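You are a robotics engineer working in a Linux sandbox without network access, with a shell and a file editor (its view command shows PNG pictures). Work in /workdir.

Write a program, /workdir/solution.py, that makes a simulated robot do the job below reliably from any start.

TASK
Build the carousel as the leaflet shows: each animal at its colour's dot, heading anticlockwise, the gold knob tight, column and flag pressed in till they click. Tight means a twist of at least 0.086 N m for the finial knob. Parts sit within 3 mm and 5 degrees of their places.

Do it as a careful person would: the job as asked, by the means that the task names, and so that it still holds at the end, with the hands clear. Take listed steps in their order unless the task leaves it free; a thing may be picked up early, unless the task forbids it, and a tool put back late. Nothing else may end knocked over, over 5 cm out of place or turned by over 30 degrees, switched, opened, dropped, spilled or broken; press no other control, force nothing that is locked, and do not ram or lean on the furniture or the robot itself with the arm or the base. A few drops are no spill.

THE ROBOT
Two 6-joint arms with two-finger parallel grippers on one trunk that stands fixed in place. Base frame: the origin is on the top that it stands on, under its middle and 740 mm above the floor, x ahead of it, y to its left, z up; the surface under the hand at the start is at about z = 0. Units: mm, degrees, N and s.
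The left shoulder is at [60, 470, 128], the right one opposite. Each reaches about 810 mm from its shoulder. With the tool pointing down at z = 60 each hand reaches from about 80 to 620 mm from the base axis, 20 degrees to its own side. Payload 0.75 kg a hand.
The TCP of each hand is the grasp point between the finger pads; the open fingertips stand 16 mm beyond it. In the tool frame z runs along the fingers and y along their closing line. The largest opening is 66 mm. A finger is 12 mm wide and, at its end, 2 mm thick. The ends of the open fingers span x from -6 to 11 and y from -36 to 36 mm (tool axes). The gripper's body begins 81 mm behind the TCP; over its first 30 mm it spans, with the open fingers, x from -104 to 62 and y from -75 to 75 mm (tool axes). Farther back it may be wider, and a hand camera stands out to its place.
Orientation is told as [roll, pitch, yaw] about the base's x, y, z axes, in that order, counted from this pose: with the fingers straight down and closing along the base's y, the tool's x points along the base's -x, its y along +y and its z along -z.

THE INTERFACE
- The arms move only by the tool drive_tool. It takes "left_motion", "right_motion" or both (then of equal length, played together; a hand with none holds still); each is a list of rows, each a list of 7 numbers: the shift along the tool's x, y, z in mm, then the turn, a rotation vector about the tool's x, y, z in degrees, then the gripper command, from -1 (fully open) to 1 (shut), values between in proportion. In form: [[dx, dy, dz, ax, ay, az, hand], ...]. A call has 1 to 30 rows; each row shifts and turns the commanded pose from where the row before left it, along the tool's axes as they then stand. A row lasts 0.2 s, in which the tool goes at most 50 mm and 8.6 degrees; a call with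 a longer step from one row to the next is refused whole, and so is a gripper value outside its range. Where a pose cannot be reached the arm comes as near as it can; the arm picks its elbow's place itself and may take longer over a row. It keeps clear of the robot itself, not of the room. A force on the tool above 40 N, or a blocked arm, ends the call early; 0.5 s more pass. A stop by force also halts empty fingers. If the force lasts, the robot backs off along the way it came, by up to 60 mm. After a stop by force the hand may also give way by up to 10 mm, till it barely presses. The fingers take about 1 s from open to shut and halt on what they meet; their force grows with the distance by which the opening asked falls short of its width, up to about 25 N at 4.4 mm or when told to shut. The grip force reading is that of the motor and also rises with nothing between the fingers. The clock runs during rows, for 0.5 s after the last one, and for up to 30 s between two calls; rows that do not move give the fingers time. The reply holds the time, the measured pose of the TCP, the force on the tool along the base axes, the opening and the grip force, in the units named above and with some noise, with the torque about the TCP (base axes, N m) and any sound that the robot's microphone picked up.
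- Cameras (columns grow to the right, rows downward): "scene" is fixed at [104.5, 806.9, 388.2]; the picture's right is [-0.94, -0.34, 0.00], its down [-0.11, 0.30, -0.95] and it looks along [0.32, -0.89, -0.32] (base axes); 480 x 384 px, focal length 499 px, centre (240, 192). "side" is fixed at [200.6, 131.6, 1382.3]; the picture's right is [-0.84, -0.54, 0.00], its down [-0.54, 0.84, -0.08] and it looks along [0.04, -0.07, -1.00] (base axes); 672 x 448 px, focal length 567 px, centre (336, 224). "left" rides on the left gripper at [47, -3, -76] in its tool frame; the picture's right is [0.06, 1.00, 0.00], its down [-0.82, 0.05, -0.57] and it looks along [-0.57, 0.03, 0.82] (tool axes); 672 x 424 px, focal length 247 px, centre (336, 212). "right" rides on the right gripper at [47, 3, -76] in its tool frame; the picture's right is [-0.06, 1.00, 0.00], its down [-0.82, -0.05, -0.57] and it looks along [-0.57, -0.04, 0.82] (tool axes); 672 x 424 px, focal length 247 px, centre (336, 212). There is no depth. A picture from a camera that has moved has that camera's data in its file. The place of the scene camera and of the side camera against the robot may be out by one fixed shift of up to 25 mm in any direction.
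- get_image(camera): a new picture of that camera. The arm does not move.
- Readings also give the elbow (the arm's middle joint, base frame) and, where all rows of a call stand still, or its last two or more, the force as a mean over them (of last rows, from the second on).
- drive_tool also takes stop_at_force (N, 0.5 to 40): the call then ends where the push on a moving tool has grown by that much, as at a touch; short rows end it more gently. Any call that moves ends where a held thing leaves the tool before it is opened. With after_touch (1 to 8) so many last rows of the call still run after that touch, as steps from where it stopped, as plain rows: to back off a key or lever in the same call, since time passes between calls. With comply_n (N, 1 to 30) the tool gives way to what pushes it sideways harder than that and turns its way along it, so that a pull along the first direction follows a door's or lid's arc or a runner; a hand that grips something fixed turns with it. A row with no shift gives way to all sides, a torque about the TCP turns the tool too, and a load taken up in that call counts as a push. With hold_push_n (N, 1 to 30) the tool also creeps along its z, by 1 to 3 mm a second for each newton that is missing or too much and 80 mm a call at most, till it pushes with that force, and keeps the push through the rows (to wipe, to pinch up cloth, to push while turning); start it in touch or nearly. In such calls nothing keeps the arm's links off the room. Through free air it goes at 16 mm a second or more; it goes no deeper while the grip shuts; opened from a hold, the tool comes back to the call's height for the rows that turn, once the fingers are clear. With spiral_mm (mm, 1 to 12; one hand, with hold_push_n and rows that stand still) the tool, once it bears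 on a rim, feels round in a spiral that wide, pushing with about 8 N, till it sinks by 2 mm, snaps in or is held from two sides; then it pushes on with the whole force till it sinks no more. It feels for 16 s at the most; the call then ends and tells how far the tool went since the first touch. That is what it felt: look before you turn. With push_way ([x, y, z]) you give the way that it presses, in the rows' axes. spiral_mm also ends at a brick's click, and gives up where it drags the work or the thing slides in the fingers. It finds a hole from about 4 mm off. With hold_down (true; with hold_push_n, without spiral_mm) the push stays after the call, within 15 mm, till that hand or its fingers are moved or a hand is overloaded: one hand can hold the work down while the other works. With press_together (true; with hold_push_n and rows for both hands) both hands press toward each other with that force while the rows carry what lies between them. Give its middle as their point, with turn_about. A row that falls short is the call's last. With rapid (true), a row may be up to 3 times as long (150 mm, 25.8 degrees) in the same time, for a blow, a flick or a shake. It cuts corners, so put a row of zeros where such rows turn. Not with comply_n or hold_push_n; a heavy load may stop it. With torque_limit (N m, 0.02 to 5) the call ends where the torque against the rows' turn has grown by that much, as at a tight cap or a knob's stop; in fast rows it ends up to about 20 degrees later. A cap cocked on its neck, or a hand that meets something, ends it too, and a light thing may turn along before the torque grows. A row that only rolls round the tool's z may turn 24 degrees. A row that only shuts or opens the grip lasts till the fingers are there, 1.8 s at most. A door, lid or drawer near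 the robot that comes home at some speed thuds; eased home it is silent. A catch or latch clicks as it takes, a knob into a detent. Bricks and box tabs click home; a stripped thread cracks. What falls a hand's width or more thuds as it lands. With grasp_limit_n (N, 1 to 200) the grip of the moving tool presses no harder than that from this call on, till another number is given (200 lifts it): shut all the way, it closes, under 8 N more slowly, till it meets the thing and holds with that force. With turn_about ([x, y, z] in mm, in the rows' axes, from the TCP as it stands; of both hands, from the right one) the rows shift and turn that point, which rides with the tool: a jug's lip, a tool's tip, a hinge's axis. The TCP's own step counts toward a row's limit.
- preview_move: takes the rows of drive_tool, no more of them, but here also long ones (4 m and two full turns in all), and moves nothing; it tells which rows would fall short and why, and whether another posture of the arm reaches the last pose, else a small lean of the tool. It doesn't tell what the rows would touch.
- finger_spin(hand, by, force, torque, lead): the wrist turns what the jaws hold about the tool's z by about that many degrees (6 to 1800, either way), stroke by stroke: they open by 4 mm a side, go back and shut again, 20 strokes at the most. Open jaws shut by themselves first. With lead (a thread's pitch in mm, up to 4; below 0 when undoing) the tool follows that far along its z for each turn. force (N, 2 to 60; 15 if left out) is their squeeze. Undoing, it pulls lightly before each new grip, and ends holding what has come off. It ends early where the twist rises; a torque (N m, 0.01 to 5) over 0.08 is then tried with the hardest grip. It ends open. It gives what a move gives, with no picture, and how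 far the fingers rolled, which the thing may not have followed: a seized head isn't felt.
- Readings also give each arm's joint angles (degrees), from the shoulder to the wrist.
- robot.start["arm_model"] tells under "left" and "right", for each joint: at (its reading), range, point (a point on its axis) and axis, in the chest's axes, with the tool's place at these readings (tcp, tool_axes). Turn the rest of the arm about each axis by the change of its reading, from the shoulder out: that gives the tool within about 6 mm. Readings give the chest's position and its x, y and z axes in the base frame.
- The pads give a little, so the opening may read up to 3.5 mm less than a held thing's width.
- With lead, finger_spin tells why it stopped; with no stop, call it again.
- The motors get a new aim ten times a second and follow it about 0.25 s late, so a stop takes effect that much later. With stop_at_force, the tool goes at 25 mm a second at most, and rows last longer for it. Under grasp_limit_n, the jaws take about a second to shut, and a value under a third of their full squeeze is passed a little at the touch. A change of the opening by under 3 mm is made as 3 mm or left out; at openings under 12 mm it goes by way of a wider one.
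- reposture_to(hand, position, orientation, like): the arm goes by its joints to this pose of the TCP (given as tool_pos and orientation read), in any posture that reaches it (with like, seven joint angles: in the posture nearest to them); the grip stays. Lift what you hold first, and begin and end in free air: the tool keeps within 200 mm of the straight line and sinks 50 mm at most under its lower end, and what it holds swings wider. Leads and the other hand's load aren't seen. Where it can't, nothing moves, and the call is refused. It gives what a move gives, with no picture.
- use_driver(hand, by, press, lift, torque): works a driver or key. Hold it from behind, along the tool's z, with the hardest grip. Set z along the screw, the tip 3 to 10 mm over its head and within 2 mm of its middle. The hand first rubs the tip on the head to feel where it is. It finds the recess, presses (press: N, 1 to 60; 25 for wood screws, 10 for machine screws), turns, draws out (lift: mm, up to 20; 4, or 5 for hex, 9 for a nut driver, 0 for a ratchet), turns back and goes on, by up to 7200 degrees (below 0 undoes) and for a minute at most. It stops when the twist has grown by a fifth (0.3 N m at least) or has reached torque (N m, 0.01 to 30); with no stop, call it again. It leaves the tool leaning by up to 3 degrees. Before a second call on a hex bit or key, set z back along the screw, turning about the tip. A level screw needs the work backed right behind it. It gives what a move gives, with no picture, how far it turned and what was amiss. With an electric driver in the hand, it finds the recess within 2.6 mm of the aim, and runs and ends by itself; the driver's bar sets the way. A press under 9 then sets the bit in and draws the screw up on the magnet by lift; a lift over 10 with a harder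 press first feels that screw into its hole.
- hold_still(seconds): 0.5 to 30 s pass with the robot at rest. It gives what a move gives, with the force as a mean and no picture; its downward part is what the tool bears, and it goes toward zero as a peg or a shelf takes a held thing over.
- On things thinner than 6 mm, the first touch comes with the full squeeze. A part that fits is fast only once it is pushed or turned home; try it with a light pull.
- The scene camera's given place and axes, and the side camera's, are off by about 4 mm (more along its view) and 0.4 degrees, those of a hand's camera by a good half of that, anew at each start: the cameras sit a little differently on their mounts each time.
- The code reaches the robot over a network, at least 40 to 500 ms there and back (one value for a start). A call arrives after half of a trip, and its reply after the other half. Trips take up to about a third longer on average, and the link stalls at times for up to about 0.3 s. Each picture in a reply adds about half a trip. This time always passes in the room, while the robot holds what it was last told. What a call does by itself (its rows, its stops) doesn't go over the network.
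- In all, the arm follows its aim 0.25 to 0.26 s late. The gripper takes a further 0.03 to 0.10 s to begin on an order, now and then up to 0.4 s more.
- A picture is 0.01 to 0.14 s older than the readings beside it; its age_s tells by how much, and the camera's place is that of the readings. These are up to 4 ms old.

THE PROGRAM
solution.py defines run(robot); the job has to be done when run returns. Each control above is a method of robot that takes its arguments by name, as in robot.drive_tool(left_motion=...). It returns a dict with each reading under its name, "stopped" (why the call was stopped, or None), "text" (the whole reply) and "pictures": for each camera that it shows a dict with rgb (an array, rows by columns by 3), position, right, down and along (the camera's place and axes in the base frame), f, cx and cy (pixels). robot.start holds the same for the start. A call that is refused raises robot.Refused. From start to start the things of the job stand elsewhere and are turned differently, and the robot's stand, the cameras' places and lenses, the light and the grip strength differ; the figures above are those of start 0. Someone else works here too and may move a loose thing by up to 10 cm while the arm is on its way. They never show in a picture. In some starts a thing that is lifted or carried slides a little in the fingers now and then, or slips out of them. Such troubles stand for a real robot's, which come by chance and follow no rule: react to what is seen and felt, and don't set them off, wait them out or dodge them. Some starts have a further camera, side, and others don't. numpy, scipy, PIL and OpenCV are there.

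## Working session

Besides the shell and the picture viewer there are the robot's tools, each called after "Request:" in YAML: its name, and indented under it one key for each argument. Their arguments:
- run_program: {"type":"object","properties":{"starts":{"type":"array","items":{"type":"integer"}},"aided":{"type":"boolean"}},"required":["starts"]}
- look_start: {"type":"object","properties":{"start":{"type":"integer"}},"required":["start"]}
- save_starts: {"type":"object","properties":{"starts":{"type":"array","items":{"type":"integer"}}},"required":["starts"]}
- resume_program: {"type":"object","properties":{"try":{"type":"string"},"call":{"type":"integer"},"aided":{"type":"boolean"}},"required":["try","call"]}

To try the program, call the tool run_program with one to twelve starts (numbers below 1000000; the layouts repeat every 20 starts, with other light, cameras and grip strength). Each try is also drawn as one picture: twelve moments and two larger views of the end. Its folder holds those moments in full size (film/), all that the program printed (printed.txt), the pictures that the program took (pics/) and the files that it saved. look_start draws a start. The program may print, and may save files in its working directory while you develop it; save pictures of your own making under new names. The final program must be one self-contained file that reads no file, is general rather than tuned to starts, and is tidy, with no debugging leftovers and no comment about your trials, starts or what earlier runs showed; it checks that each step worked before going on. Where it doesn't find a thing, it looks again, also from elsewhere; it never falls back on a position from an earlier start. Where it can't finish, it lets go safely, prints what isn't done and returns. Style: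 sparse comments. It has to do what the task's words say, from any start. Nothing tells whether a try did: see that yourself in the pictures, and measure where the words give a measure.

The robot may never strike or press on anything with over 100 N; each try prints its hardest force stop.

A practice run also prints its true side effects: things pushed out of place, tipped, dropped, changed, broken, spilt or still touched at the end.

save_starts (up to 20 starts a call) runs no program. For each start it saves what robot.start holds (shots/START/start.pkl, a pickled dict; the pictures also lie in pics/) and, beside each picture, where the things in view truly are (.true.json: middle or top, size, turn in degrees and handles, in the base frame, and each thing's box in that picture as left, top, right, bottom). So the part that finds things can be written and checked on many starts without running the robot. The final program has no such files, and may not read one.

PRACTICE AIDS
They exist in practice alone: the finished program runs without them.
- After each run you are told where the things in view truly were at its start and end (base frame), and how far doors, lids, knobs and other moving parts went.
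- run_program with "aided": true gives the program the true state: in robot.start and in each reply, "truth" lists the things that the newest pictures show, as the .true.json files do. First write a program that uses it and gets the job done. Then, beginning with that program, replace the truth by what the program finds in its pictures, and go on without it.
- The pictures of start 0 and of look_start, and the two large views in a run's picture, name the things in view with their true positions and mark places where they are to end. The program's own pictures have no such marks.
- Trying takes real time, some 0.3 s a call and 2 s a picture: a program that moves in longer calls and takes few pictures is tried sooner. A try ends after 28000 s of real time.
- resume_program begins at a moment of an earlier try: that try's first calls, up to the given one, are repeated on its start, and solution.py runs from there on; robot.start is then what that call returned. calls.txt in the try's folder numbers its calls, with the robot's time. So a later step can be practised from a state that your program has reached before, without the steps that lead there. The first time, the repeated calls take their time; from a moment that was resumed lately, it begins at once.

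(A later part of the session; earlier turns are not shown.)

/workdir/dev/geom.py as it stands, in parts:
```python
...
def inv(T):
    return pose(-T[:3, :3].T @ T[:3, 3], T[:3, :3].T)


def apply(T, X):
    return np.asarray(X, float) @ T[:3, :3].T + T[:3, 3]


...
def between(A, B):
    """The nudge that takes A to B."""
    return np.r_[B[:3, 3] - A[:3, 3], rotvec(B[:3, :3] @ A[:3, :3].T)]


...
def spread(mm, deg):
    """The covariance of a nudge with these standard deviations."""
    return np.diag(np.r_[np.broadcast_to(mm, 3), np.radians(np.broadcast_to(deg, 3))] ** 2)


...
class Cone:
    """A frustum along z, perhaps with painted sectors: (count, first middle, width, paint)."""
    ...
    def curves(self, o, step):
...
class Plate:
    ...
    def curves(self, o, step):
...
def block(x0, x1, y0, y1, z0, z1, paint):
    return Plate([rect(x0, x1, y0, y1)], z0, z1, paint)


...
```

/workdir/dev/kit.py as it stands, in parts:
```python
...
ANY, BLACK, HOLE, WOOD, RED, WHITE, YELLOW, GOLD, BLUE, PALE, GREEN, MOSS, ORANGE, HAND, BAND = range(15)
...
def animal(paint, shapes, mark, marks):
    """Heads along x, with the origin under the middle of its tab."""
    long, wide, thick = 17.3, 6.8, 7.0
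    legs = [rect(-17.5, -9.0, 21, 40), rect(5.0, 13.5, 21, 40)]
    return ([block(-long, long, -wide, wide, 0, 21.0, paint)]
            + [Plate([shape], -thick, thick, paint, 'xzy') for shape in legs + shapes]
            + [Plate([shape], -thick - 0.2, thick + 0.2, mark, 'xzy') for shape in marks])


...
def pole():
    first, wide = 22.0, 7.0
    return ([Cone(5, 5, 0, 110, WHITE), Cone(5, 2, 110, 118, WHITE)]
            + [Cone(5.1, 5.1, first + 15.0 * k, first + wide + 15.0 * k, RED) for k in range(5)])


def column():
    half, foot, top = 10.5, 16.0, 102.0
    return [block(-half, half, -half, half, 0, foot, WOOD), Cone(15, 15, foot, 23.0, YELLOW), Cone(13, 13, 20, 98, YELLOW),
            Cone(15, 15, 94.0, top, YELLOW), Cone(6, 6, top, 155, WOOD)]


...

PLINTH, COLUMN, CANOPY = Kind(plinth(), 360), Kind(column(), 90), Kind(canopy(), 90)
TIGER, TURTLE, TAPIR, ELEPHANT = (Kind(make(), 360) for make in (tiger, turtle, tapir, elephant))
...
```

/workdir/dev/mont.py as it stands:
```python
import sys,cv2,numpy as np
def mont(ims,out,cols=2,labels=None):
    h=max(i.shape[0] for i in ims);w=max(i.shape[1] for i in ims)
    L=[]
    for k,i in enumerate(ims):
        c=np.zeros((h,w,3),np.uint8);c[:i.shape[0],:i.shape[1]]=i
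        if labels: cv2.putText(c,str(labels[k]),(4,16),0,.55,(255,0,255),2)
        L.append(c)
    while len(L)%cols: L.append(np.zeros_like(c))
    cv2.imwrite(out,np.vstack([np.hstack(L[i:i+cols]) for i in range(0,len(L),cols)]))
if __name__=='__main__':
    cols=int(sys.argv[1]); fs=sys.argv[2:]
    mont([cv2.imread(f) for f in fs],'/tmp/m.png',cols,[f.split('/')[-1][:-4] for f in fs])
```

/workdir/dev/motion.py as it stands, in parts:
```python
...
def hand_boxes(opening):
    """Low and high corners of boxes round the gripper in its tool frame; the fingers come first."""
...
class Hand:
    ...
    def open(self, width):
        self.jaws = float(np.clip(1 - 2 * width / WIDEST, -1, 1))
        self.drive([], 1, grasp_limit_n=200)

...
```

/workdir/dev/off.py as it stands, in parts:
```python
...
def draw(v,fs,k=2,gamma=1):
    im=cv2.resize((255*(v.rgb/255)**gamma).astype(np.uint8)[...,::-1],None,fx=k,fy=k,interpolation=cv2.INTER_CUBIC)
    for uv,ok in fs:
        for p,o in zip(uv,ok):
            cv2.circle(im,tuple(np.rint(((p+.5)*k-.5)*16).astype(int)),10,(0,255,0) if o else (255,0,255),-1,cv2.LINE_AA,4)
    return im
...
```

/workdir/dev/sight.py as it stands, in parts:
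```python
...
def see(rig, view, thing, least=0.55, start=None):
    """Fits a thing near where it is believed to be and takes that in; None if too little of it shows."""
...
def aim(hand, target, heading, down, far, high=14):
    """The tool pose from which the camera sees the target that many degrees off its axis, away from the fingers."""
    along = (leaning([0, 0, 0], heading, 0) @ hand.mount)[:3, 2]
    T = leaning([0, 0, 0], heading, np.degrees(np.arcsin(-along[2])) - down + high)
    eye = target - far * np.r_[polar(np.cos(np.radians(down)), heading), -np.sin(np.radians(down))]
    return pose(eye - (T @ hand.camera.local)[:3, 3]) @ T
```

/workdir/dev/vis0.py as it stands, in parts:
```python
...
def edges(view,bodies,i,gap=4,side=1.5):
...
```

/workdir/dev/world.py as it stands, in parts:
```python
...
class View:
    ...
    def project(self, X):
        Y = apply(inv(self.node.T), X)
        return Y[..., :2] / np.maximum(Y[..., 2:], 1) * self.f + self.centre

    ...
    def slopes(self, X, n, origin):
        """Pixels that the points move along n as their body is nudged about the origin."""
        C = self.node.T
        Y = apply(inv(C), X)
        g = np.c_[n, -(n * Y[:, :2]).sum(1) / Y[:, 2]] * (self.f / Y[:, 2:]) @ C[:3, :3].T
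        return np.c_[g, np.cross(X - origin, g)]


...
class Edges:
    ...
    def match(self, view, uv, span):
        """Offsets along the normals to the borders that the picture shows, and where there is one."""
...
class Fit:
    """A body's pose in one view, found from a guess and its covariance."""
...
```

```bash
cd /workdir
grep -v "see #.*plinth True" runs/007_start0/out.txt | cut -c1-170 | head -260
```

```text
tiger views 14
     see #35 l tiger True 117 0.85 [ 1.9   0.56 -0.28] [-0.06  0.02 -0.45]
     see #37 l tiger True 169 0.89 [-0.02  0.27  0.23] [-0.1  -0.1  -0.02]
     see #39 l tiger True 195 0.7 [-0.66 -0.11 -0.1 ] [0.08 0.   0.21]
     see #41 l tiger True 157 0.77 [0.11 0.04 0.04] [0.03 0.04 0.  ]
     see #43 l tiger True 153 0.83 [-0.04  0.02  0.04] [-0.    0.1   0.02]
     see #45 l tiger True 138 0.82 [ 0.02 -0.01 -0.02] [-0.02 -0.01 -0.04]
elephant views 18
     see #48 l elephant True 170 0.78 [1.26 1.19 0.27] [ 0.11 -0.03 -0.39]
     see #50 l elephant True 191 0.64 [ 0.09  0.2  -0.09] [ 0.02 -0.06 -0.19]
     see #52 l elephant True 126 0.78 [-0.07  0.1  -0.13] [0.05 0.02 0.14]
     see #55 l elephant True 163 0.69 [-0.35 -0.24 -0.06] [-0.08  0.01  0.02]
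     see #57 l elephant True 108 0.84 [-0.09  0.01 -0.  ] [-0.    0.04 -0.01]
     see #60 l elephant True 170 0.81 [ 0.05 -0.01  0.08] [-0.04 -0.   -0.02]
turtle views 12
     see #62 l turtle True 208 0.74 [1.51 1.27 0.53] [ 0.12 -0.   -0.13]
     see #64 l turtle True 172 0.67 [-0.4   0.08 -0.27] [-0.01  0.02  0.15]
     see #64 l plinth False 102 0.25 [0. 0. 0.] [0. 0. 0.]
     see #66 l turtle True 116 0.84 [-0.17 -0.   -0.17] [ 0.04  0.01 -0.24]
     see #68 l turtle True 204 0.8 [-0.09  0.    0.07] [ 0.    0.01 -0.12]
     see #70 l turtle True 201 0.8 [-0.08 -0.07  0.01] [-0.05  0.   -0.02]
     see #72 l turtle True 197 0.82 [ 0.08 -0.01  0.05] [ 0.01 -0.03 -0.05]
tapir views 13
     see #76 l tapir True 190 0.71 [1.51 0.47 0.23] [0.32 0.04 0.11]
     see #78 l tapir True 150 0.59 [-0.32 -0.26 -0.16] [-0.03 -0.03  0.21]
     see #80 l tapir True 170 0.65 [-0.16 -0.04 -0.17] [ 0.03  0.02 -0.34]
     see #82 l tapir True 172 0.58 [-0.09 -0.05 -0.05] [ 0.05  0.   -0.08]
     see #84 l tapir True 230 0.9 [-0.04  0.11  0.12] [ 0.02 -0.09 -0.16]
     see #88 l tapir True 179 0.58 [ 0.05 -0.05 -0.01] [ 0. -0. -0.]
pole3 views 20
     see #90 l pole3 False 234 0.53 [0. 0. 0.] [0. 0. 0.]
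     see #93 l pole3 False 241 0.54 [0. 0. 0.] [0. 0. 0.]
     see #95 l pole3 True 264 0.58 [2.86 0.62 0.23] [-0.3   0.06  0.02]
     see #97 l pole3 False 268 0.54 [0. 0. 0.] [0. 0. 0.]
     see #99 l pole3 True 247 0.55 [-1.77 -0.28  0.59] [ 0.05 -0.01  0.22]
     see #102 l pole3 True 276 0.63 [-0.61 -0.69  0.34] [ 0.05  0.01 -0.12]
column views 40
     see #107 r canopy True 122 0.57 [0.69 0.92 0.17] [-0.16  0.1  -0.03]
     see #107 r column False 200 0.38 [0. 0. 0.] [0. 0. 0.]
     see #107 r knob True 66 0.71 [ 0.77 -0.92 -0.12] [-0.04  0.03  0.02]
     see #107 r flag True 67 0.7 [ 1.2   0.48 -0.14] [0.06 0.06 0.57]
     see #110 r canopy True 209 0.68 [-0.54 -0.07 -0.06] [-0.04 -0.01  0.04]
     see #110 r column False 202 0.48 [0. 0. 0.] [0. 0. 0.]
     see #110 r knob True 67 0.88 [0.54 0.18 0.07] [-0.03 -0.01 -0.28]
     see #110 r flag False 63 0.44 [0. 0. 0.] [0. 0. 0.]
     see #112 r canopy True 215 0.71 [-0.25 -0.38  0.06] [ 0.   -0.22  0.21]
     see #112 r column True 203 0.63 [-1.01 -0.02 -0.08] [ 0.11  0.18 -0.2 ]
     see #112 r knob True 63 0.92 [0.28 0.39 0.  ] [-0.08 -0.1   2.43]
     see #112 r flag True 68 0.75 [-1.08 -1.16 -0.41] [ 0.07 -0.03 -0.51]
     see #114 r canopy True 216 0.56 [-0.22 -0.18  0.05] [ 0.18 -0.12  0.3 ]
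     see #114 r column False 149 0.5 [0. 0. 0.] [0. 0. 0.]
     see #116 r column False 193 0.53 [0. 0. 0.] [0. 0. 0.]
     see #116 r knob False 43 0.47 [0. 0. 0.] [0. 0. 0.]
     see #118 r canopy True 65 0.57 [-0.03  0.01  0.02] [-0.01  0.02 -0.07]
     see #118 r column False 201 0.51 [0. 0. 0.] [0. 0. 0.]
     see #118 r knob True 60 0.72 [ 0.01 -0.01 -0.05] [-0.07  0.04 -0.66]
     see #118 r flag True 68 0.72 [-0.02  0.07  0.01] [0.02 0.01 0.39]
canopy views 31
     see #121 r canopy False 535 0.38 [0. 0. 0.] [0. 0. 0.]
     see #121 r column False 59 0.22 [0. 0. 0.] [0. 0. 0.]
     see #121 r knob True 45 0.67 [-0.02  0.01  0.01] [-0.02 -0.02 -0.01]
     see #123 r canopy True 611 0.56 [0.07 0.05 0.06] [-0.1   0.03  0.04]
     see #123 r knob False 45 0.49 [0. 0. 0.] [0. 0. 0.]
     see #123 r flag True 50 0.58 [ 0.02 -0.05 -0.02] [-0.01 -0.01 -0.02]
     see #125 r canopy False 550 0.49 [0. 0. 0.] [0. 0. 0.]
     see #127 r canopy False 559 0.46 [0. 0. 0.] [0. 0. 0.]
     see #127 r knob True 76 0.67 [ 0.03  0.15 -0.01] [ 0.05 -0.02  0.34]
     see #129 r canopy False 562 0.46 [0. 0. 0.] [0. 0. 0.]
     see #129 r column True 135 0.64 [ 0.08 -0.25 -0.13] [ 0.02 -0.    0.16]
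     see #129 r flag True 51 0.57 [-0.03 -0.03 -0.03] [ 0.03 -0.01  0.01]
     see #131 r canopy False 609 0.54 [0. 0. 0.] [0. 0. 0.]
     see #131 r column True 79 0.57 [ 0.18 -0.07 -0.14] [ 0.01 -0.01 -0.01]
     see #131 r knob True 63 0.86 [-0.    0.03  0.  ] [0.01 0.02 0.02]
     see #131 r flag True 91 0.56 [ 0.01 -0.1  -0.06] [-0.   -0.   -0.05]
knob views 17
     see #134 r canopy False 282 0.53 [0. 0. 0.] [0. 0. 0.]
     see #134 r column False 68 0.22 [0. 0. 0.] [0. 0. 0.]
     see #134 r knob True 104 0.62 [ 0.25  0.02 -0.03] [ 0.02  0.05 -0.2 ]
     see #136 r canopy True 386 0.62 [ 0.01 -0.01 -0.02] [ 0.02 -0.01  0.01]
     see #136 r column False 36 0.36 [0. 0. 0.] [0. 0. 0.]
     see #136 r knob True 108 0.69 [0.07 0.01 0.06] [-0.06 -0.   -0.13]
     see #138 r canopy True 211 0.62 [-0.08 -0.08 -0.01] [0.02 0.01 0.05]
     see #138 r column False 97 0.53 [0. 0. 0.] [0. 0. 0.]
     see #138 r knob True 96 0.72 [0.12 0.14 0.02] [ 0.01 -0.11  0.14]
     see #138 r flag True 117 0.74 [0.01 0.09 0.06] [-0.03  0.16 -0.51]
     see #140 r canopy False 215 0.38 [0. 0. 0.] [0. 0. 0.]
     see #140 r column True 152 0.55 [ 0.31 -0.19 -0.07] [-0.05 -0.1  -0.71]
     see #140 r knob True 93 0.84 [-0.05  0.07 -0.  ] [ 0.04 -0.01  0.04]
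     see #142 r canopy False 140 0.47 [0. 0. 0.] [0. 0. 0.]
     see #142 r column True 28 0.64 [-0.25 -0.03  0.07] [-0.04  0.06 -0.03]
     see #142 r knob True 96 0.82 [0.01 0.04 0.  ] [ 0.    0.04 -0.07]
     see #142 r flag True 58 0.76 [-0.05  0.06  0.02] [ 0.05 -0.02  0.01]
     see #144 r canopy False 97 0.41 [0. 0. 0.] [0. 0. 0.]
     see #144 r column False 68 0.21 [0. 0. 0.] [0. 0. 0.]
     see #144 r knob True 108 0.73 [-0.04  0.05 -0.  ] [-0.01 -0.   -0.17]
     see #144 r flag True 57 0.61 [-0.03  0.03 -0.05] [ 0.02 -0.02 -0.03]
flag views 25
     see #146 r canopy False 55 0.53 [0. 0. 0.] [0. 0. 0.]
     see #146 r column False 37 0.41 [0. 0. 0.] [0. 0. 0.]
     see #146 r knob True 89 0.69 [-0.    0.03 -0.  ] [-0.02  0.03 -0.03]
     see #146 r flag True 112 0.81 [ 0.02 -0.06  0.01] [ 0.   -0.04  0.03]
     see #149 r canopy False 153 0.5 [0. 0. 0.] [0. 0. 0.]
     see #149 r flag True 104 0.73 [-0.04 -0.02 -0.03] [ 0.03 -0.04 -0.24]
     see #151 r canopy True 186 0.66 [-0.11 -0.05  0.01] [ 0.03  0.03 -0.03]
     see #151 r knob False 98 0.53 [0. 0. 0.] [0. 0. 0.]
     see #151 r flag True 132 0.74 [0.02 0.03 0.05] [-0.03  0.01  0.11]
     see #154 r canopy False 199 0.37 [0. 0. 0.] [0. 0. 0.]
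     see #154 r column True 100 0.71 [ 0.   -0.07 -0.  ] [-0.01 -0.01 -0.05]
     see #154 r knob True 83 0.77 [-0.    0.02 -0.02] [0.01 0.01 0.21]
     see #154 r flag True 115 0.72 [0.   0.   0.01] [-0.01 -0.02 -0.12]
     see #156 r canopy False 287 0.36 [0. 0. 0.] [0. 0. 0.]
     see #156 r knob True 68 0.74 [ 0.01  0.01 -0.  ] [ 0.02 -0.01 -0.03]
     see #156 r flag True 141 0.74 [ 0.02 -0.01  0.01] [-0.03 -0.   -0.03]
     see #158 r canopy False 102 0.47 [0. 0. 0.] [0. 0. 0.]
     see #158 r column False 46 0.41 [0. 0. 0.] [0. 0. 0.]
     see #158 r knob True 33 0.97 [-0.    0.01 -0.  ] [0.   0.01 0.01]
     see #158 r flag True 116 0.77 [ 0.   -0.01 -0.  ] [-0.01 -0.01  0.05]
elephant miss [-0.36  0.11 -0.5 ]
grip 13.3
     see #174 l elephant True 141 0.85 [ 0.29 -3.77 -2.59] [-1.3   0.37 -0.89]
     see #176 l elephant True 100 0.79 [-1.78  0.55  1.88] [0.15 1.79 0.3 ]
elephant views 5
     see #179 r elephant True 72 0.9 [-0.37 -0.02  0.49] [ 0.05 -0.19 -0.18]
no way right [284.8   72.97 153.69]
no way right [298.84  78.02 153.69]
no way right [317.82  37.32 122.6 ]
     see #183 r elephant True 79 0.59 [-3.22  2.26  2.27] [2.41 1.95 1.9 ]
turtle miss [ 0.26  0.22 -0.19]
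grip 13.3
     see #205 l turtle True 62 0.97 [ 0.61 -2.46 -0.66] [-2.46  0.27 -0.03]
     see #207 l turtle True 72 0.93 [ 0.18  0.08 -0.29] [0.08 0.18 0.21]
turtle views 4
     see #210 r turtle True 71 0.65 [-1.57  0.19  0.61] [ 0.67  2.78 -0.51]
     see #214 r turtle True 123 0.73 [ 0.3   0.81 -0.22] [ 2.07 -1.14  1.36]
     see #216 r turtle False 103 0.5 [0. 0. 0.] [0. 0. 0.]
     see #218 r turtle False 81 0.47 [0. 0. 0.] [0. 0. 0.]
pole3 miss [0.28 0.2  0.66]
grip 8.8
     see #233 l pole3 True 235 0.69 [ 1.19 -1.18  1.07] [-0.63 -0.12 -0.01]
     see #235 l pole3 True 234 0.64 [-0.19  0.14  0.57] [-0.12 -0.47 -0.01]
pole3 views 9
     see #238 r pole3 True 137 0.63 [ 0.08  0.04 -0.06] [0.02 0.04 0.03]
     see #241 r pole3 True 159 0.57 [-0.19  0.03 -0.19] [0.01 0.09 0.04]
     see #243 r pole3 True 155 0.61 [-0.06  0.01 -0.09] [ 0.   -0.01 -0.02]
     see #245 r pole3 True 153 0.63 [-0.01 -0.05 -0.03] [ 0.02 -0.07  0.13]
     see #247 r pole3 True 160 0.72 [ 0.04 -0.18 -0.01] [-0.01 -0.05  0.45]
column miss [0.16 0.09 0.15]
grip 28.6
     see #266 r column True 218 0.71 [1.49 0.38 0.17] [-1.22 -0.85  0.61]
     see #268 r column True 224 0.69 [ 0.01  0.01 -0.01] [-0.   -0.07  0.09]
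column views 5
     see #271 l column False 119 0.52 [0. 0. 0.] [0. 0. 0.]
     see #273 l column True 99 0.69 [-0.48  2.58  1.09] [ 1.51 -0.62  0.26]
     see #275 l column True 107 0.68 [-0.44 -0.2   0.53] [-0.07  0.16 -0.33]
     see #278 l column True 124 0.64 [-3.94  2.48  1.02] [ 1.9   2.07 -0.12]
     see #280 l column True 91 0.75 [ 0.04  0.36 -0.33] [0.25 0.18 0.25]
knob miss [ 0.16  0.16 -0.39]
grip 27.7
     see #307 r knob True 82 0.83 [ 1.52  0.43 -1.18] [ 0.14 -1.9  -0.01]
     see #309 r knob True 83 0.77 [-0.09 -0.03 -0.11] [-0.47  0.83  0.03]
knob views 0
flag miss [-2.6  -0.62 -2.07]
grip 14.9
     see #332 r flag True 108 0.57 [ 1.45 -0.81 -1.19] [-2.36  1.89  1.1 ]
     see #334 r flag True 105 0.67 [ 0.11 -0.03  0.03] [ 0.06 -0.14  0.31]
flag views 3
no way left [208.47 -50.26  99.67]
canopy miss [ 1.37 -0.43  1.18]
grip 0.0
     see #366 r canopy False 414 0.05 [0. 0. 0.] [0. 0. 0.]
     see #368 r plinth False 39 0.44 [0. 0. 0.] [0. 0. 0.]
     see #368 r canopy False 417 0.04 [0. 0. 0.] [0. 0. 0.]
canopy views 4
     see #371 l canopy False 90 0.01 [0. 0. 0.] [0. 0. 0.]
     see #373 l canopy False 70 0.01 [0. 0. 0.] [0. 0. 0.]
     see #375 l canopy False 108 0.19 [0. 0. 0.] [0. 0. 0.]
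     see #380 l canopy False 110 0.0 [0. 0. 0.] [0. 0. 0.]
```

View /workdir/runs/007_start0/film.png

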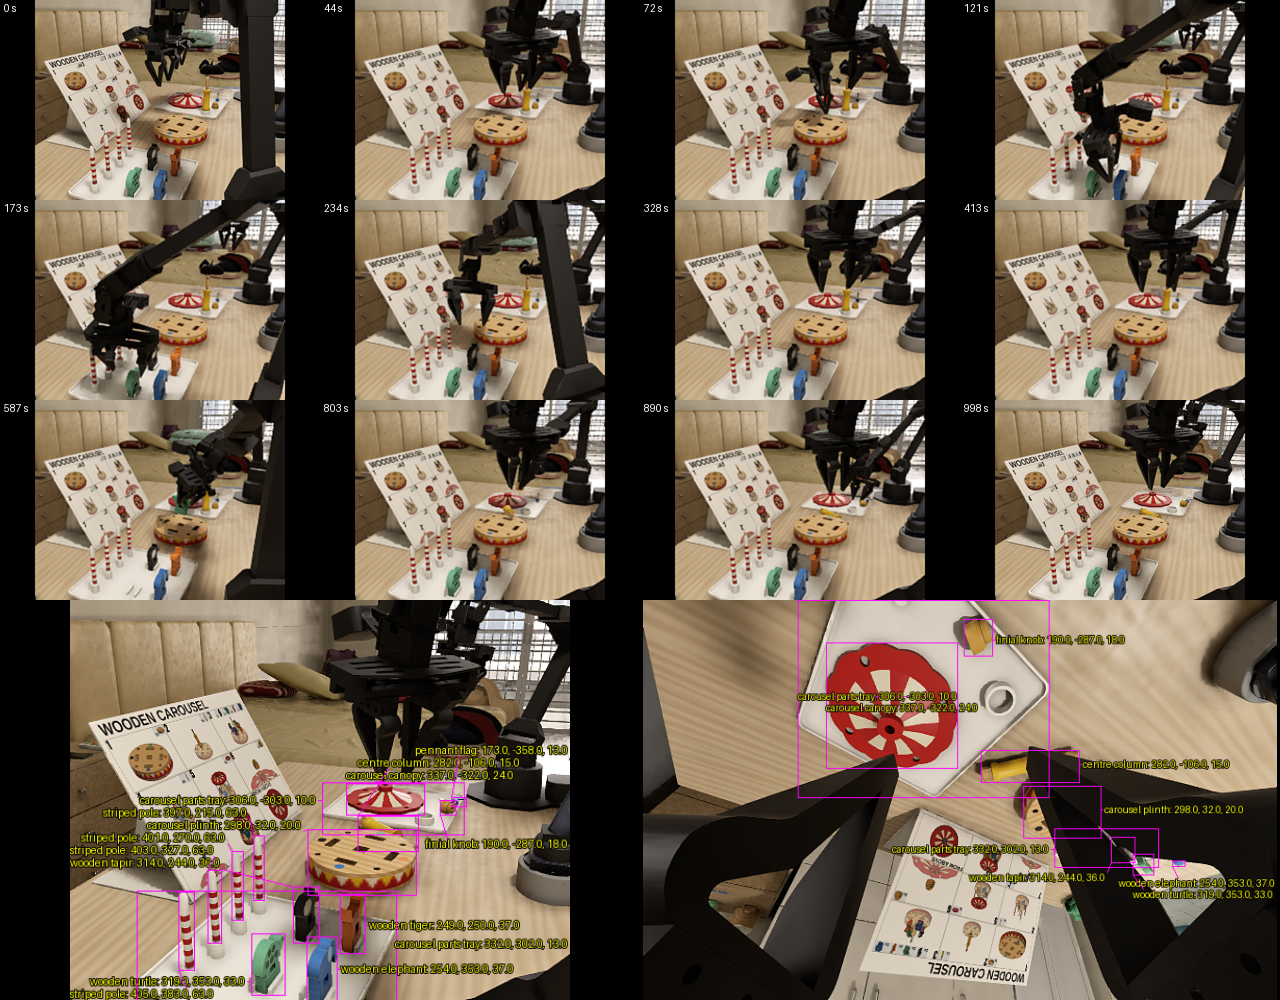

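```bash
cd /workdir/dev && cat > ov.py <<'E'
"ov.py RUN n1,n2,.. [zoomhalf] [k] : overlay of logged fits, upright, cropped round the last fit"
from off import *
import glob
run=glob.glob('../runs/%s*'%sys.argv[1])[0]
L={l['n']:l for l in pickle.load(open(run+'/log.pkl','rb'))}
half=int(sys.argv[3]) if len(sys.argv)>3 else 0
k=float(sys.argv[4]) if len(sys.argv)>4 else (1 if not half else 224/half)
ims=[];lab=[]
for n in map(int,sys.argv[2].split(',')):
    l=L[n]; v=View(list(l['rep']['pictures'].values())[0],None)
    im=draw(v,[(f[1],f[2]) for f in l['fits']],k,.7)
    if half:
        c=l['fits'][-1][1] if l['fits'] else np.array([[336,212]])
        c=np.clip((c.min(0)+c.max(0))/2,half,[672-half,424-half]); a=((c-half)*k).astype(int); w=int(2*half*k)
        im=im[a[1]:a[1]+w,a[0]:a[0]+w]
    ims.append(im[::-1,::-1].copy()); lab.append('%d %s'%(n,l['tag']))
mont(ims,'/tmp/m.png',min(len(ims),max(1,1400//ims[0].shape[1])),lab)
E
python3 ov.py 007 174,176,179,183,205,210,214,216,218,266,273,278 90
```

```text
(no output)
```

View /tmp/m.png

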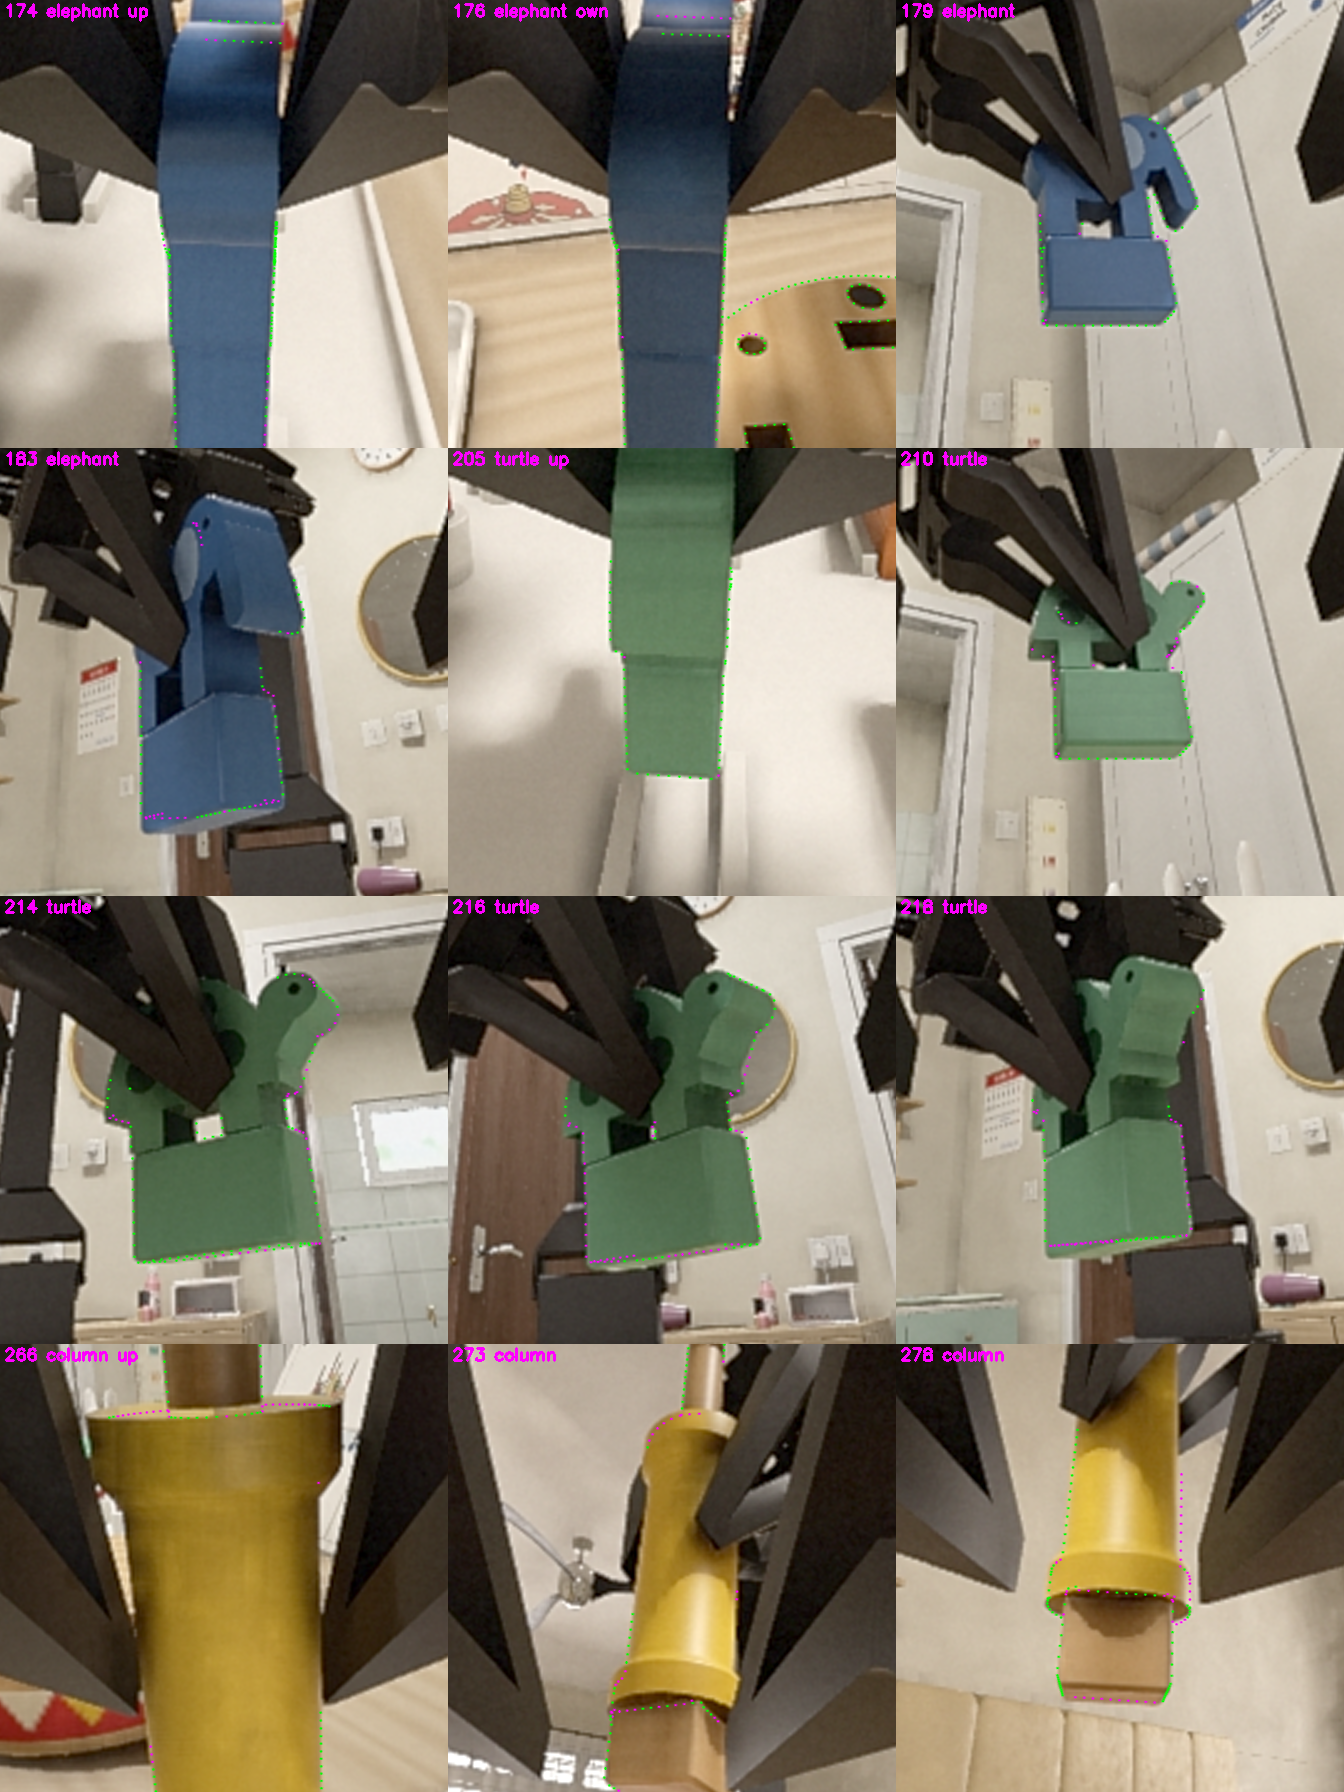

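```bash
cd /workdir/dev && cat > refine.py <<'E'
"refine.py RUNS funcs things [write] : refines the decimal literals of builder functions in kit.py"
from off import *
import kit,re,glob
runs=sys.argv[1].split(','); funcs=sys.argv[2].split(','); names=sys.argv[3].split(',')
src=open('kit.py').read()
spans=[]
for f in funcs:
    a=src.index('def %s('%f); b=src.index('\n\n\n',a)
    spans+=[(a+m.start(),a+m.end()) for m in re.finditer(r'(?<![\w.])\d+\.\d(?!\d)',src[a:b])]
spans.sort(); x0=np.array([float(src[a:b]) for a,b in spans]); x=x0.copy()
def text(x,fmt='%.4f'):
    s=src
    for (a,b),v in list(zip(spans,x))[::-1]: s=s[:a]+(fmt%v)+s[b:]
    return s
def build(x):
    s=text(x); s=s[:s.index('PLINTH, COLUMN')]; g={}; exec(s,g); return {n:g[n]() for n in names}
class N: pass
V=[]
for r in runs:
  for l in pickle.load(open(glob.glob('../runs/%s*'%r)[0]+'/log.pkl','rb')):
    if r=='007' and l['n']>280 and l['n'] not in (307,309,332,334): continue
    for f in l['fits']:
        n=f[0].rstrip('0123')
        if n in names and len(f[2])>50 and f[0] in l['things']:
            nd=N(); nd.T=l['cam']; v=View(list(l['rep']['pictures'].values())[0],nd)
            T=l['things'][f[0]]; held=T[2,3]>46
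            KK=lambda k:getattr(kit,k.rstrip('0123').upper()).pieces
            oth=[(KK(k),t) for k,t in l['things'].items() if k!=f[0]]+[([block(*b.T.ravel(),HAND) for b in hand_boxes(o)[:11]],t) for t,o in l['tools'].values()]
            V.append(dict(n=l['n'],name=n,v=v,g=T,T=T,oth=oth,D=spread(2.5,2.5) if held else spread(.4,.3)+spread(0,[0,0,1]),held=held))
rng=np.random.default_rng(0); print(len(V),'views',len(x),'params')
for it in range(int(sys.argv[5]) if len(sys.argv)>5 else 5):
    M=build(x); h=.25; Ms=[[build(x+s*h*np.eye(len(x))[i]) for s in(1,-1)] for i in range(len(x))]
    H=np.eye(len(x))/1.5**2; g=(x0-x)/1.5**2; Q=[]
    for w in V:
        v=w['v']; P=M[w['name']]; f=Fit(v,P,w['g'],w['D'],w['oth'],rng,w['T'] if it else None); w['f']=f
        if f.quality<.3: Q.append(0); continue
        w['T']=f.T; E=f.edges; W=apply(f.T,E.X); off,found=E.match(v,v.project(W),3 if it<3 else 2)
        J=v.slopes(W,E.n,f.T[:3,3]); o=apply(inv(f.T),v.node.T[:3,3])
        C=[p.curves(o,.4) for p in P]; who=np.concatenate([[j]*len(c[0]) for j,c in enumerate(C)])[cKDTree(np.vstack([c[0] for c in C])).query(E.X)[1]]
        A=np.zeros((len(W),len(x)))
        def key(p): return np.r_[p.r0,p.r1,p.z0,p.z1,p.at,p.sectors[1:3] if p.sectors else []] if hasattr(p,'r0') else np.r_[np.vstack(p.loops).ravel(),p.lo,p.hi]
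        for i in range(len(x)):
            for j in np.unique(who):
                if np.allclose(key(Ms[i][0][w['name']][j]),key(P[j])): continue
                k=who==j
                for s,m in zip((1,-1),Ms[i]):
                    X,t=m[w['name']][j].curves(o,.4); a=cKDTree(X).query(E.X[k])[1]; d=X[a]-E.X[k]; d-=t[a]*(d*t[a]).sum(1)[:,None]
                    A[k,i]+=s*np.clip((J[k,:3]*(d@f.T[:3,:3].T)).sum(1),-5,5)/(2*h)
        wt=found/(1+(off/(1.5 if it<2 else .8))**2)**2/.4**2/(1+len(W)/100)
        Pi=np.linalg.inv(w['D']); S=np.linalg.inv(J.T@(wt[:,None]*J)+Pi); B=A.T@(wt[:,None]*J)
        H+=A.T@(wt[:,None]*A)-B@S@B.T; g+=A.T@(wt*off)-B@S@(J.T@(wt*off)+Pi@between(f.T,w['g'])); Q.append(f.quality)
    x=x+np.linalg.solve(H,g)*1.3; print(it,np.mean(Q).round(3),flush=True)
sd=np.sqrt(np.diag(np.linalg.inv(H)))
for (a,b),u,v,s in zip(spans,x0,x,sd): print('%s: %.1f>%.2f(%.2f)'%(src[a-8:a].replace('\n','').strip(),u,v,s),end=' | ')
print(); print([(w['n'],round(float(q),2)) for w,q in zip(V,Q)])
if len(sys.argv)>4 and sys.argv[4]=='write': open('kit.py','w').write(text(x,'%.1f'))
ims=[];lab=[]
for w in sorted(V,key=lambda w:-w['f'].count)[:24:2]:
    f=w['f']
    if not hasattr(f,'edges'): continue
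    uv=w['v'].project(apply(f.T,f.edges.X)); half=min(200,int(np.ptp(uv,axis=0).max()/2)+10); k=170/half
    im=draw(w['v'],[(uv,f.good)],k,.7); c=np.clip((uv.min(0)+uv.max(0))/2,half,[672-half,424-half]); a=((c-half)*k).astype(int)
    ims.append(im[a[1]:a[1]+340,a[0]:a[0]+340][::-1,::-1].copy()); lab.append(w['n'])
mont(ims,'/tmp/m_%s.png'%names[0],4,lab)
E
python3 - <<'E'
s=open('kit.py').read()
s=s.replace("-thick - 0.2, thick + 0.2","-thick - 0.15, thick + 0.15")
s=s.replace("[block(-long, long, -wide, wide, 0, 21.0, paint)]","[block(-long, long, -wide, wide, bevel, 21.0, paint), block(bevel - long, long - bevel, bevel - wide, wide - bevel, 0, 2, paint)]").replace("long, wide, thick = 17.3, 6.8, 7.0","long, wide, thick, bevel = 17.3, 6.8, 7.0, 0.7")
s=s.replace("Cone(5.1, 5.1, first + 15.0 * k, first + wide + 15.0 * k, RED)","Cone(5.05, 5.05, first + step * k, first + wide + step * k, RED)").replace("first, wide = 22.0, 7.0","first, wide, step, foot, taper = 22.0, 7.0, 15.0, 1.5, 110.0").replace("[Cone(5, 5, 0, 110, WHITE), Cone(5, 2, 110, 118, WHITE)]","[Cone(4.0, 5, 0, foot, WHITE), Cone(5, 5, foot, taper, WHITE), Cone(5, 2.0, taper, 118, WHITE)]")
s=s.replace("Cone(13, 13, 20, 98, YELLOW)","Cone(body, body, 20, 98, YELLOW)").replace("half, foot, top = 10.5, 16.0, 102.0","half, foot, top, body = 10.5, 18.0, 102.0, 13.0")
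open('kit.py','w').write(s)
E
export OMP_NUM_THREADS=1 OPENBLAS_NUM_THREADS=1
(python3 refine.py 007 animal,tiger,elephant,turtle,tapir tiger,elephant,turtle,tapir no > /tmp/r1.txt 2>&1 &) ; for k in pole column canopy knob flag; do python3 refine.py 007 $k $k no; done; sleep 20; cat /tmp/r1.txt
```

```text
13 views 7 params
0 0.58
1 0.59
2 0.595
3 0.605
4 0.607
taper =: 22.0>22.40(0.18) | = 22.0,: 7.0>6.78(0.04) | 0, 7.0,: 15.0>15.06(0.03) | , 15.0,: 1.5>-0.86(0.22) | 0, 1.5,: 110.0>110.92(0.23) | ([Cone(: 4.0>3.17(1.08) | Cone(5,: 2.0>1.50(0.11) | 
[(90, 0.51), (93, 0.56), (95, 0.61), (97, 0.55), (99, 0.55), (102, 0.61), (233, 0.72), (235, 0.67), (238, 0.55), (241, 0.56), (243, 0.64), (245, 0.65), (247, 0.71)]
21 views 6 params
0 0.481
1 0.519
2 0.535
3 0.539
4 0.539
body =: 10.5>10.58(0.04) | = 10.5,: 18.0>16.72(0.09) | , 18.0,: 102.0>103.10(0.10) | 102.0,: 13.0>12.60(0.03) | , foot,: 23.0>25.11(0.17) | 15, 15,: 94.0>94.28(0.15) | 
[(107, 0.49), (110, 0.56), (112, 0.65), (114, 0.51), (116, 0.58), (118, 0.55), (121, 0.0), (129, 0.56), (131, 0.54), (134, 0.0), (138, 0.53), (140, 0.54), (144, 0.0), (154, 0.76), (266, 0.59), (268, 0.62), (271, 0.64), (273, 0.8), (275, 0.75), (278, 0.81), (280, 0.83)]
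23 views 11 params
0 0.506
1 0.785
2 0.889
3 0.899
4 0.903
0 * k),: 5.8>6.19(0.08) | -11.25,: 22.5>22.94(0.03) | bore =: 8.0>8.00(0.06) | = 8.0,: 42.0>43.22(0.16) | , 42.0,: 19.0>14.22(0.09) | , 19.0,: 16.5>16.56(0.05) | , 16.5,: 6.3>6.20(0.07) | ([polar(: 83.0>85.48(0.06) | (83.0 +: 6.0>3.95(0.04) | Cone(: 62.5>62.84(0.04) | waist,: 29.0>28.57(0.07) | 
[(107, 0.96), (110, 0.89), (112, 0.94), (114, 0.95), (118, 0.9), (121, 0.72), (123, 0.89), (125, 0.94), (127, 0.93), (129, 0.93), (131, 0.92), (134, 0.82), (136, 0.89), (138, 0.93), (140, 0.97), (142, 0.93), (144, 0.86), (146, 1.0), (149, 0.95), (151, 0.89), (154, 0.93), (156, 0.78), (158, 0.86)]
18 views 6 params
0 0.75
1 0.764
2 0.797
3 0.799
4 0.799
bore =: 15.0>14.68(0.02) | = 15.0,: 11.0>12.58(0.10) | , 11.0,: 10.5>10.77(0.03) | , 10.5,: 3.5>3.48(0.04) | e(base,: 12.5>14.90(0.03) | 5, rim,: 13.0>12.15(0.10) | 
[(107, 0.73), (110, 0.94), (112, 0.93), (118, 0.75), (127, 0.76), (131, 0.89), (134, 0.8), (136, 0.79), (138, 0.82), (140, 0.83), (142, 0.88), (144, 0.73), (146, 0.77), (151, 0.67), (154, 0.82), (156, 0.76), (307, 0.74), (309, 0.79)]
17 views 11 params
0 0.685
1 0.725
2 0.754
3 0.752
4 0.755
ollar =: 8.0>7.73(0.02) | collar,: 8.0>7.39(0.10) | r, 8.0,: 19.0>18.17(0.10) | ), Cone(: 2.5>2.33(0.03) | ne(2.5,: 2.5>2.50(0.02) | e([[(2,: 30.0>30.54(0.11) | 30.0), (: 26.0>24.95(0.18) | (26.0,: 38.0>37.88(0.13) | 0), (2,: 46.0>45.27(0.09) | .0)]], -: 0.8>1.46(0.05) | , -0.8,: 0.8>1.44(0.06) | 
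[(107, 0.72), (110, 0.46), (112, 0.82), (118, 0.81), (129, 0.6), (131, 0.65), (138, 0.86), (142, 0.84), (144, 0.69), (146, 0.91), (149, 0.8), (151, 0.85), (154, 0.78), (156, 0.75), (158, 0.86), (332, 0.63), (334, 0.8)]
34 views 92 params
0 0.738
1 0.775
2 0.774
3 0.78
4 0.784
bevel =: 17.3>17.32(0.03) | = 17.3,: 6.8>6.80(0.02) | 3, 6.8,: 7.0>6.92(0.01) | 8, 7.0,: 0.7>-0.03(0.03) | [rect(-: 17.5>17.89(0.05) | -17.5, -: 9.0>9.51(0.13) | ), rect(: 5.0>5.02(0.16) | ct(5.0,: 13.5>13.68(0.09) | bevel,: 21.0>20.49(0.10) | , [bar(-: 11.0>10.96(0.26) | (-11.0,: 45.0>45.01(0.20) | , 45.0,: 7.5>7.91(0.25) | 0, 7.5,: 45.0>45.15(0.24) | , 45.0,: 9.0>9.06(0.13) | ), oval(: 17.5>17.69(0.15) | l(17.5,: 54.2>54.35(0.14) | , 54.2,: 9.5>9.83(0.12) | 2, 9.5,: 8.7>8.82(0.12) | ), oval(: 13.5>13.74(0.17) | l(13.5,: 63.8>63.72(0.20) | , 63.8,: 2.8>3.08(0.12) | bar(-: 18.0>18.51(0.75) | (-18.0,: 48.0>48.04(0.68) | 48.0, -: 25.0>25.28(0.27) | -25.0,: 54.0>54.41(0.33) | , 54.0,: 2.4>2.41(0.14) | ), bar(-: 25.0>25.10(0.21) | (-25.0,: 54.0>53.92(0.32) | 54.0, -: 25.0>25.19(0.17) | -25.0,: 64.0>63.75(0.20) | , 64.0,: 2.4>2.45(0.11) | [rect(-: 13.1>13.24(0.16) | -13.1, -: 10.9>10.77(0.15) | -10.9,: 43.0>45.21(0.80) | , 43.0,: 53.0>52.72(0.27) | [oval(-: 3.0>3.08(0.10) | l(-3.0,: 46.3>46.60(0.13) | , 46.3,: 18.5>18.62(0.09) | , 18.5,: 14.8>14.70(0.11) | ), oval(: 15.0>14.58(0.13) | l(15.0,: 54.5>54.55(0.17) | , 54.5,: 10.5>10.89(0.12) | , 10.5,: 10.5>10.76(0.14) | 5), bar(: 22.5>23.32(0.20) | r(22.5,: 52.0>51.75(0.49) | , 52.0,: 26.8>26.83(0.10) | , 26.8,: 33.3>33.81(0.18) | , 33.3,: 3.0>3.28(0.07) | , [oval(: 9.0>8.82(0.10) | al(9.0,: 52.3>52.57(0.14) | , 52.3,: 6.0>6.03(0.06) | 3, 6.0,: 9.0>9.11(0.11) | [oval(-: 3.0>2.95(0.08) | l(-3.0,: 30.0>28.75(0.11) | , 30.0,: 21.0>21.90(0.07) | , 21.0,: 27.5>28.44(0.14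) | ], oval(: 22.5>22.94(0.11) | l(22.5,: 46.0>45.32(0.12) | , 46.0,: 6.6>6.75(0.09) | 0, 6.6,: 5.0>5.37(0.10) | 0), bar(: 15.0>13.72(0.40) | r(15.0,: 33.0>32.04(0.47) | , 33.0,: 21.0>21.83(0.91) | , 21.0,: 44.0>43.37(1.23) | , 44.0,: 3.5>3.50(0.16) | [oval(-: 14.0>13.91(0.08) | 11 * k,: 38.0>37.40(0.13) | , 38.0,: 4.3>4.38(0.04) | [oval(-: 8.0>7.93(0.10) | 10 * k,: 49.0>48.29(0.14) | , 49.0,: 4.3>4.39(0.04) | [oval(-: 3.0>3.37(0.13) | l(-3.0,: 47.0>46.52(0.19) | , 47.0,: 19.5>19.24(0.12) | , 19.5,: 13.0>13.41(0.17) | ), oval(: 17.0>17.69(0.66) | l(17.0,: 50.0>47.96(0.19) | , 50.0,: 8.0>8.41(0.69) | 0, 8.0,: 7.5>6.82(0.17) | 5), bar(: 22.0>22.64(0.85) | r(22.0,: 47.0>47.51(1.10) | , 47.0,: 26.8>27.38(0.15) | , 26.8,: 41.5>40.93(0.24) | , 41.5,: 2.5>2.75(0.09) | oval(: 12.0>12.51(0.13) | l(12.0,: 60.0>59.96(0.25) | , 60.0,: 2.8>2.63(0.08) | 0, 2.8,: 4.0>3.91(0.25) | [oval(-: 9.3>9.33(0.10) | l(-9.3,: 48.8>48.53(0.17) | , 48.8,: 12.2>11.97(0.06) | , 12.2,: 10.3>10.29(0.08) | 
[(35, 0.84), (37, 0.88), (39, 0.71), (41, 0.73), (43, 0.83), (45, 0.82), (48, 0.78), (50, 0.66), (52, 0.78), (55, 0.69), (57, 0.89), (60, 0.78), (62, 0.78), (64, 0.6), (66, 0.85), (68, 0.74), (70, 0.85), (72, 0.73), (76, 0.82), (78, 0.71), (80, 0.64), (82, 0.69), (84, 0.84), (88, 0.76), (174, 0.89), (176, 0.97), (179, 0.94), (183, 0.58), (205, 0.93), (207, 0.93), (210, 0.91), (214, 0.93), (216, 0.72), (218, 0.48)]
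```

```bash
cd /workdir/dev && python3 -c "
import cv2,numpy as np
a=[cv2.imread('/tmp/m_%s.png'%n) for n in('pole','column')]
cv2.imwrite('/tmp/m.png',np.vstack(a))
a=[cv2.imread('/tmp/m_%s.png'%n) for n in('knob','flag')]
cv2.imwrite('/tmp/z.png',np.vstack(a))"
```

```text
(no output)
```

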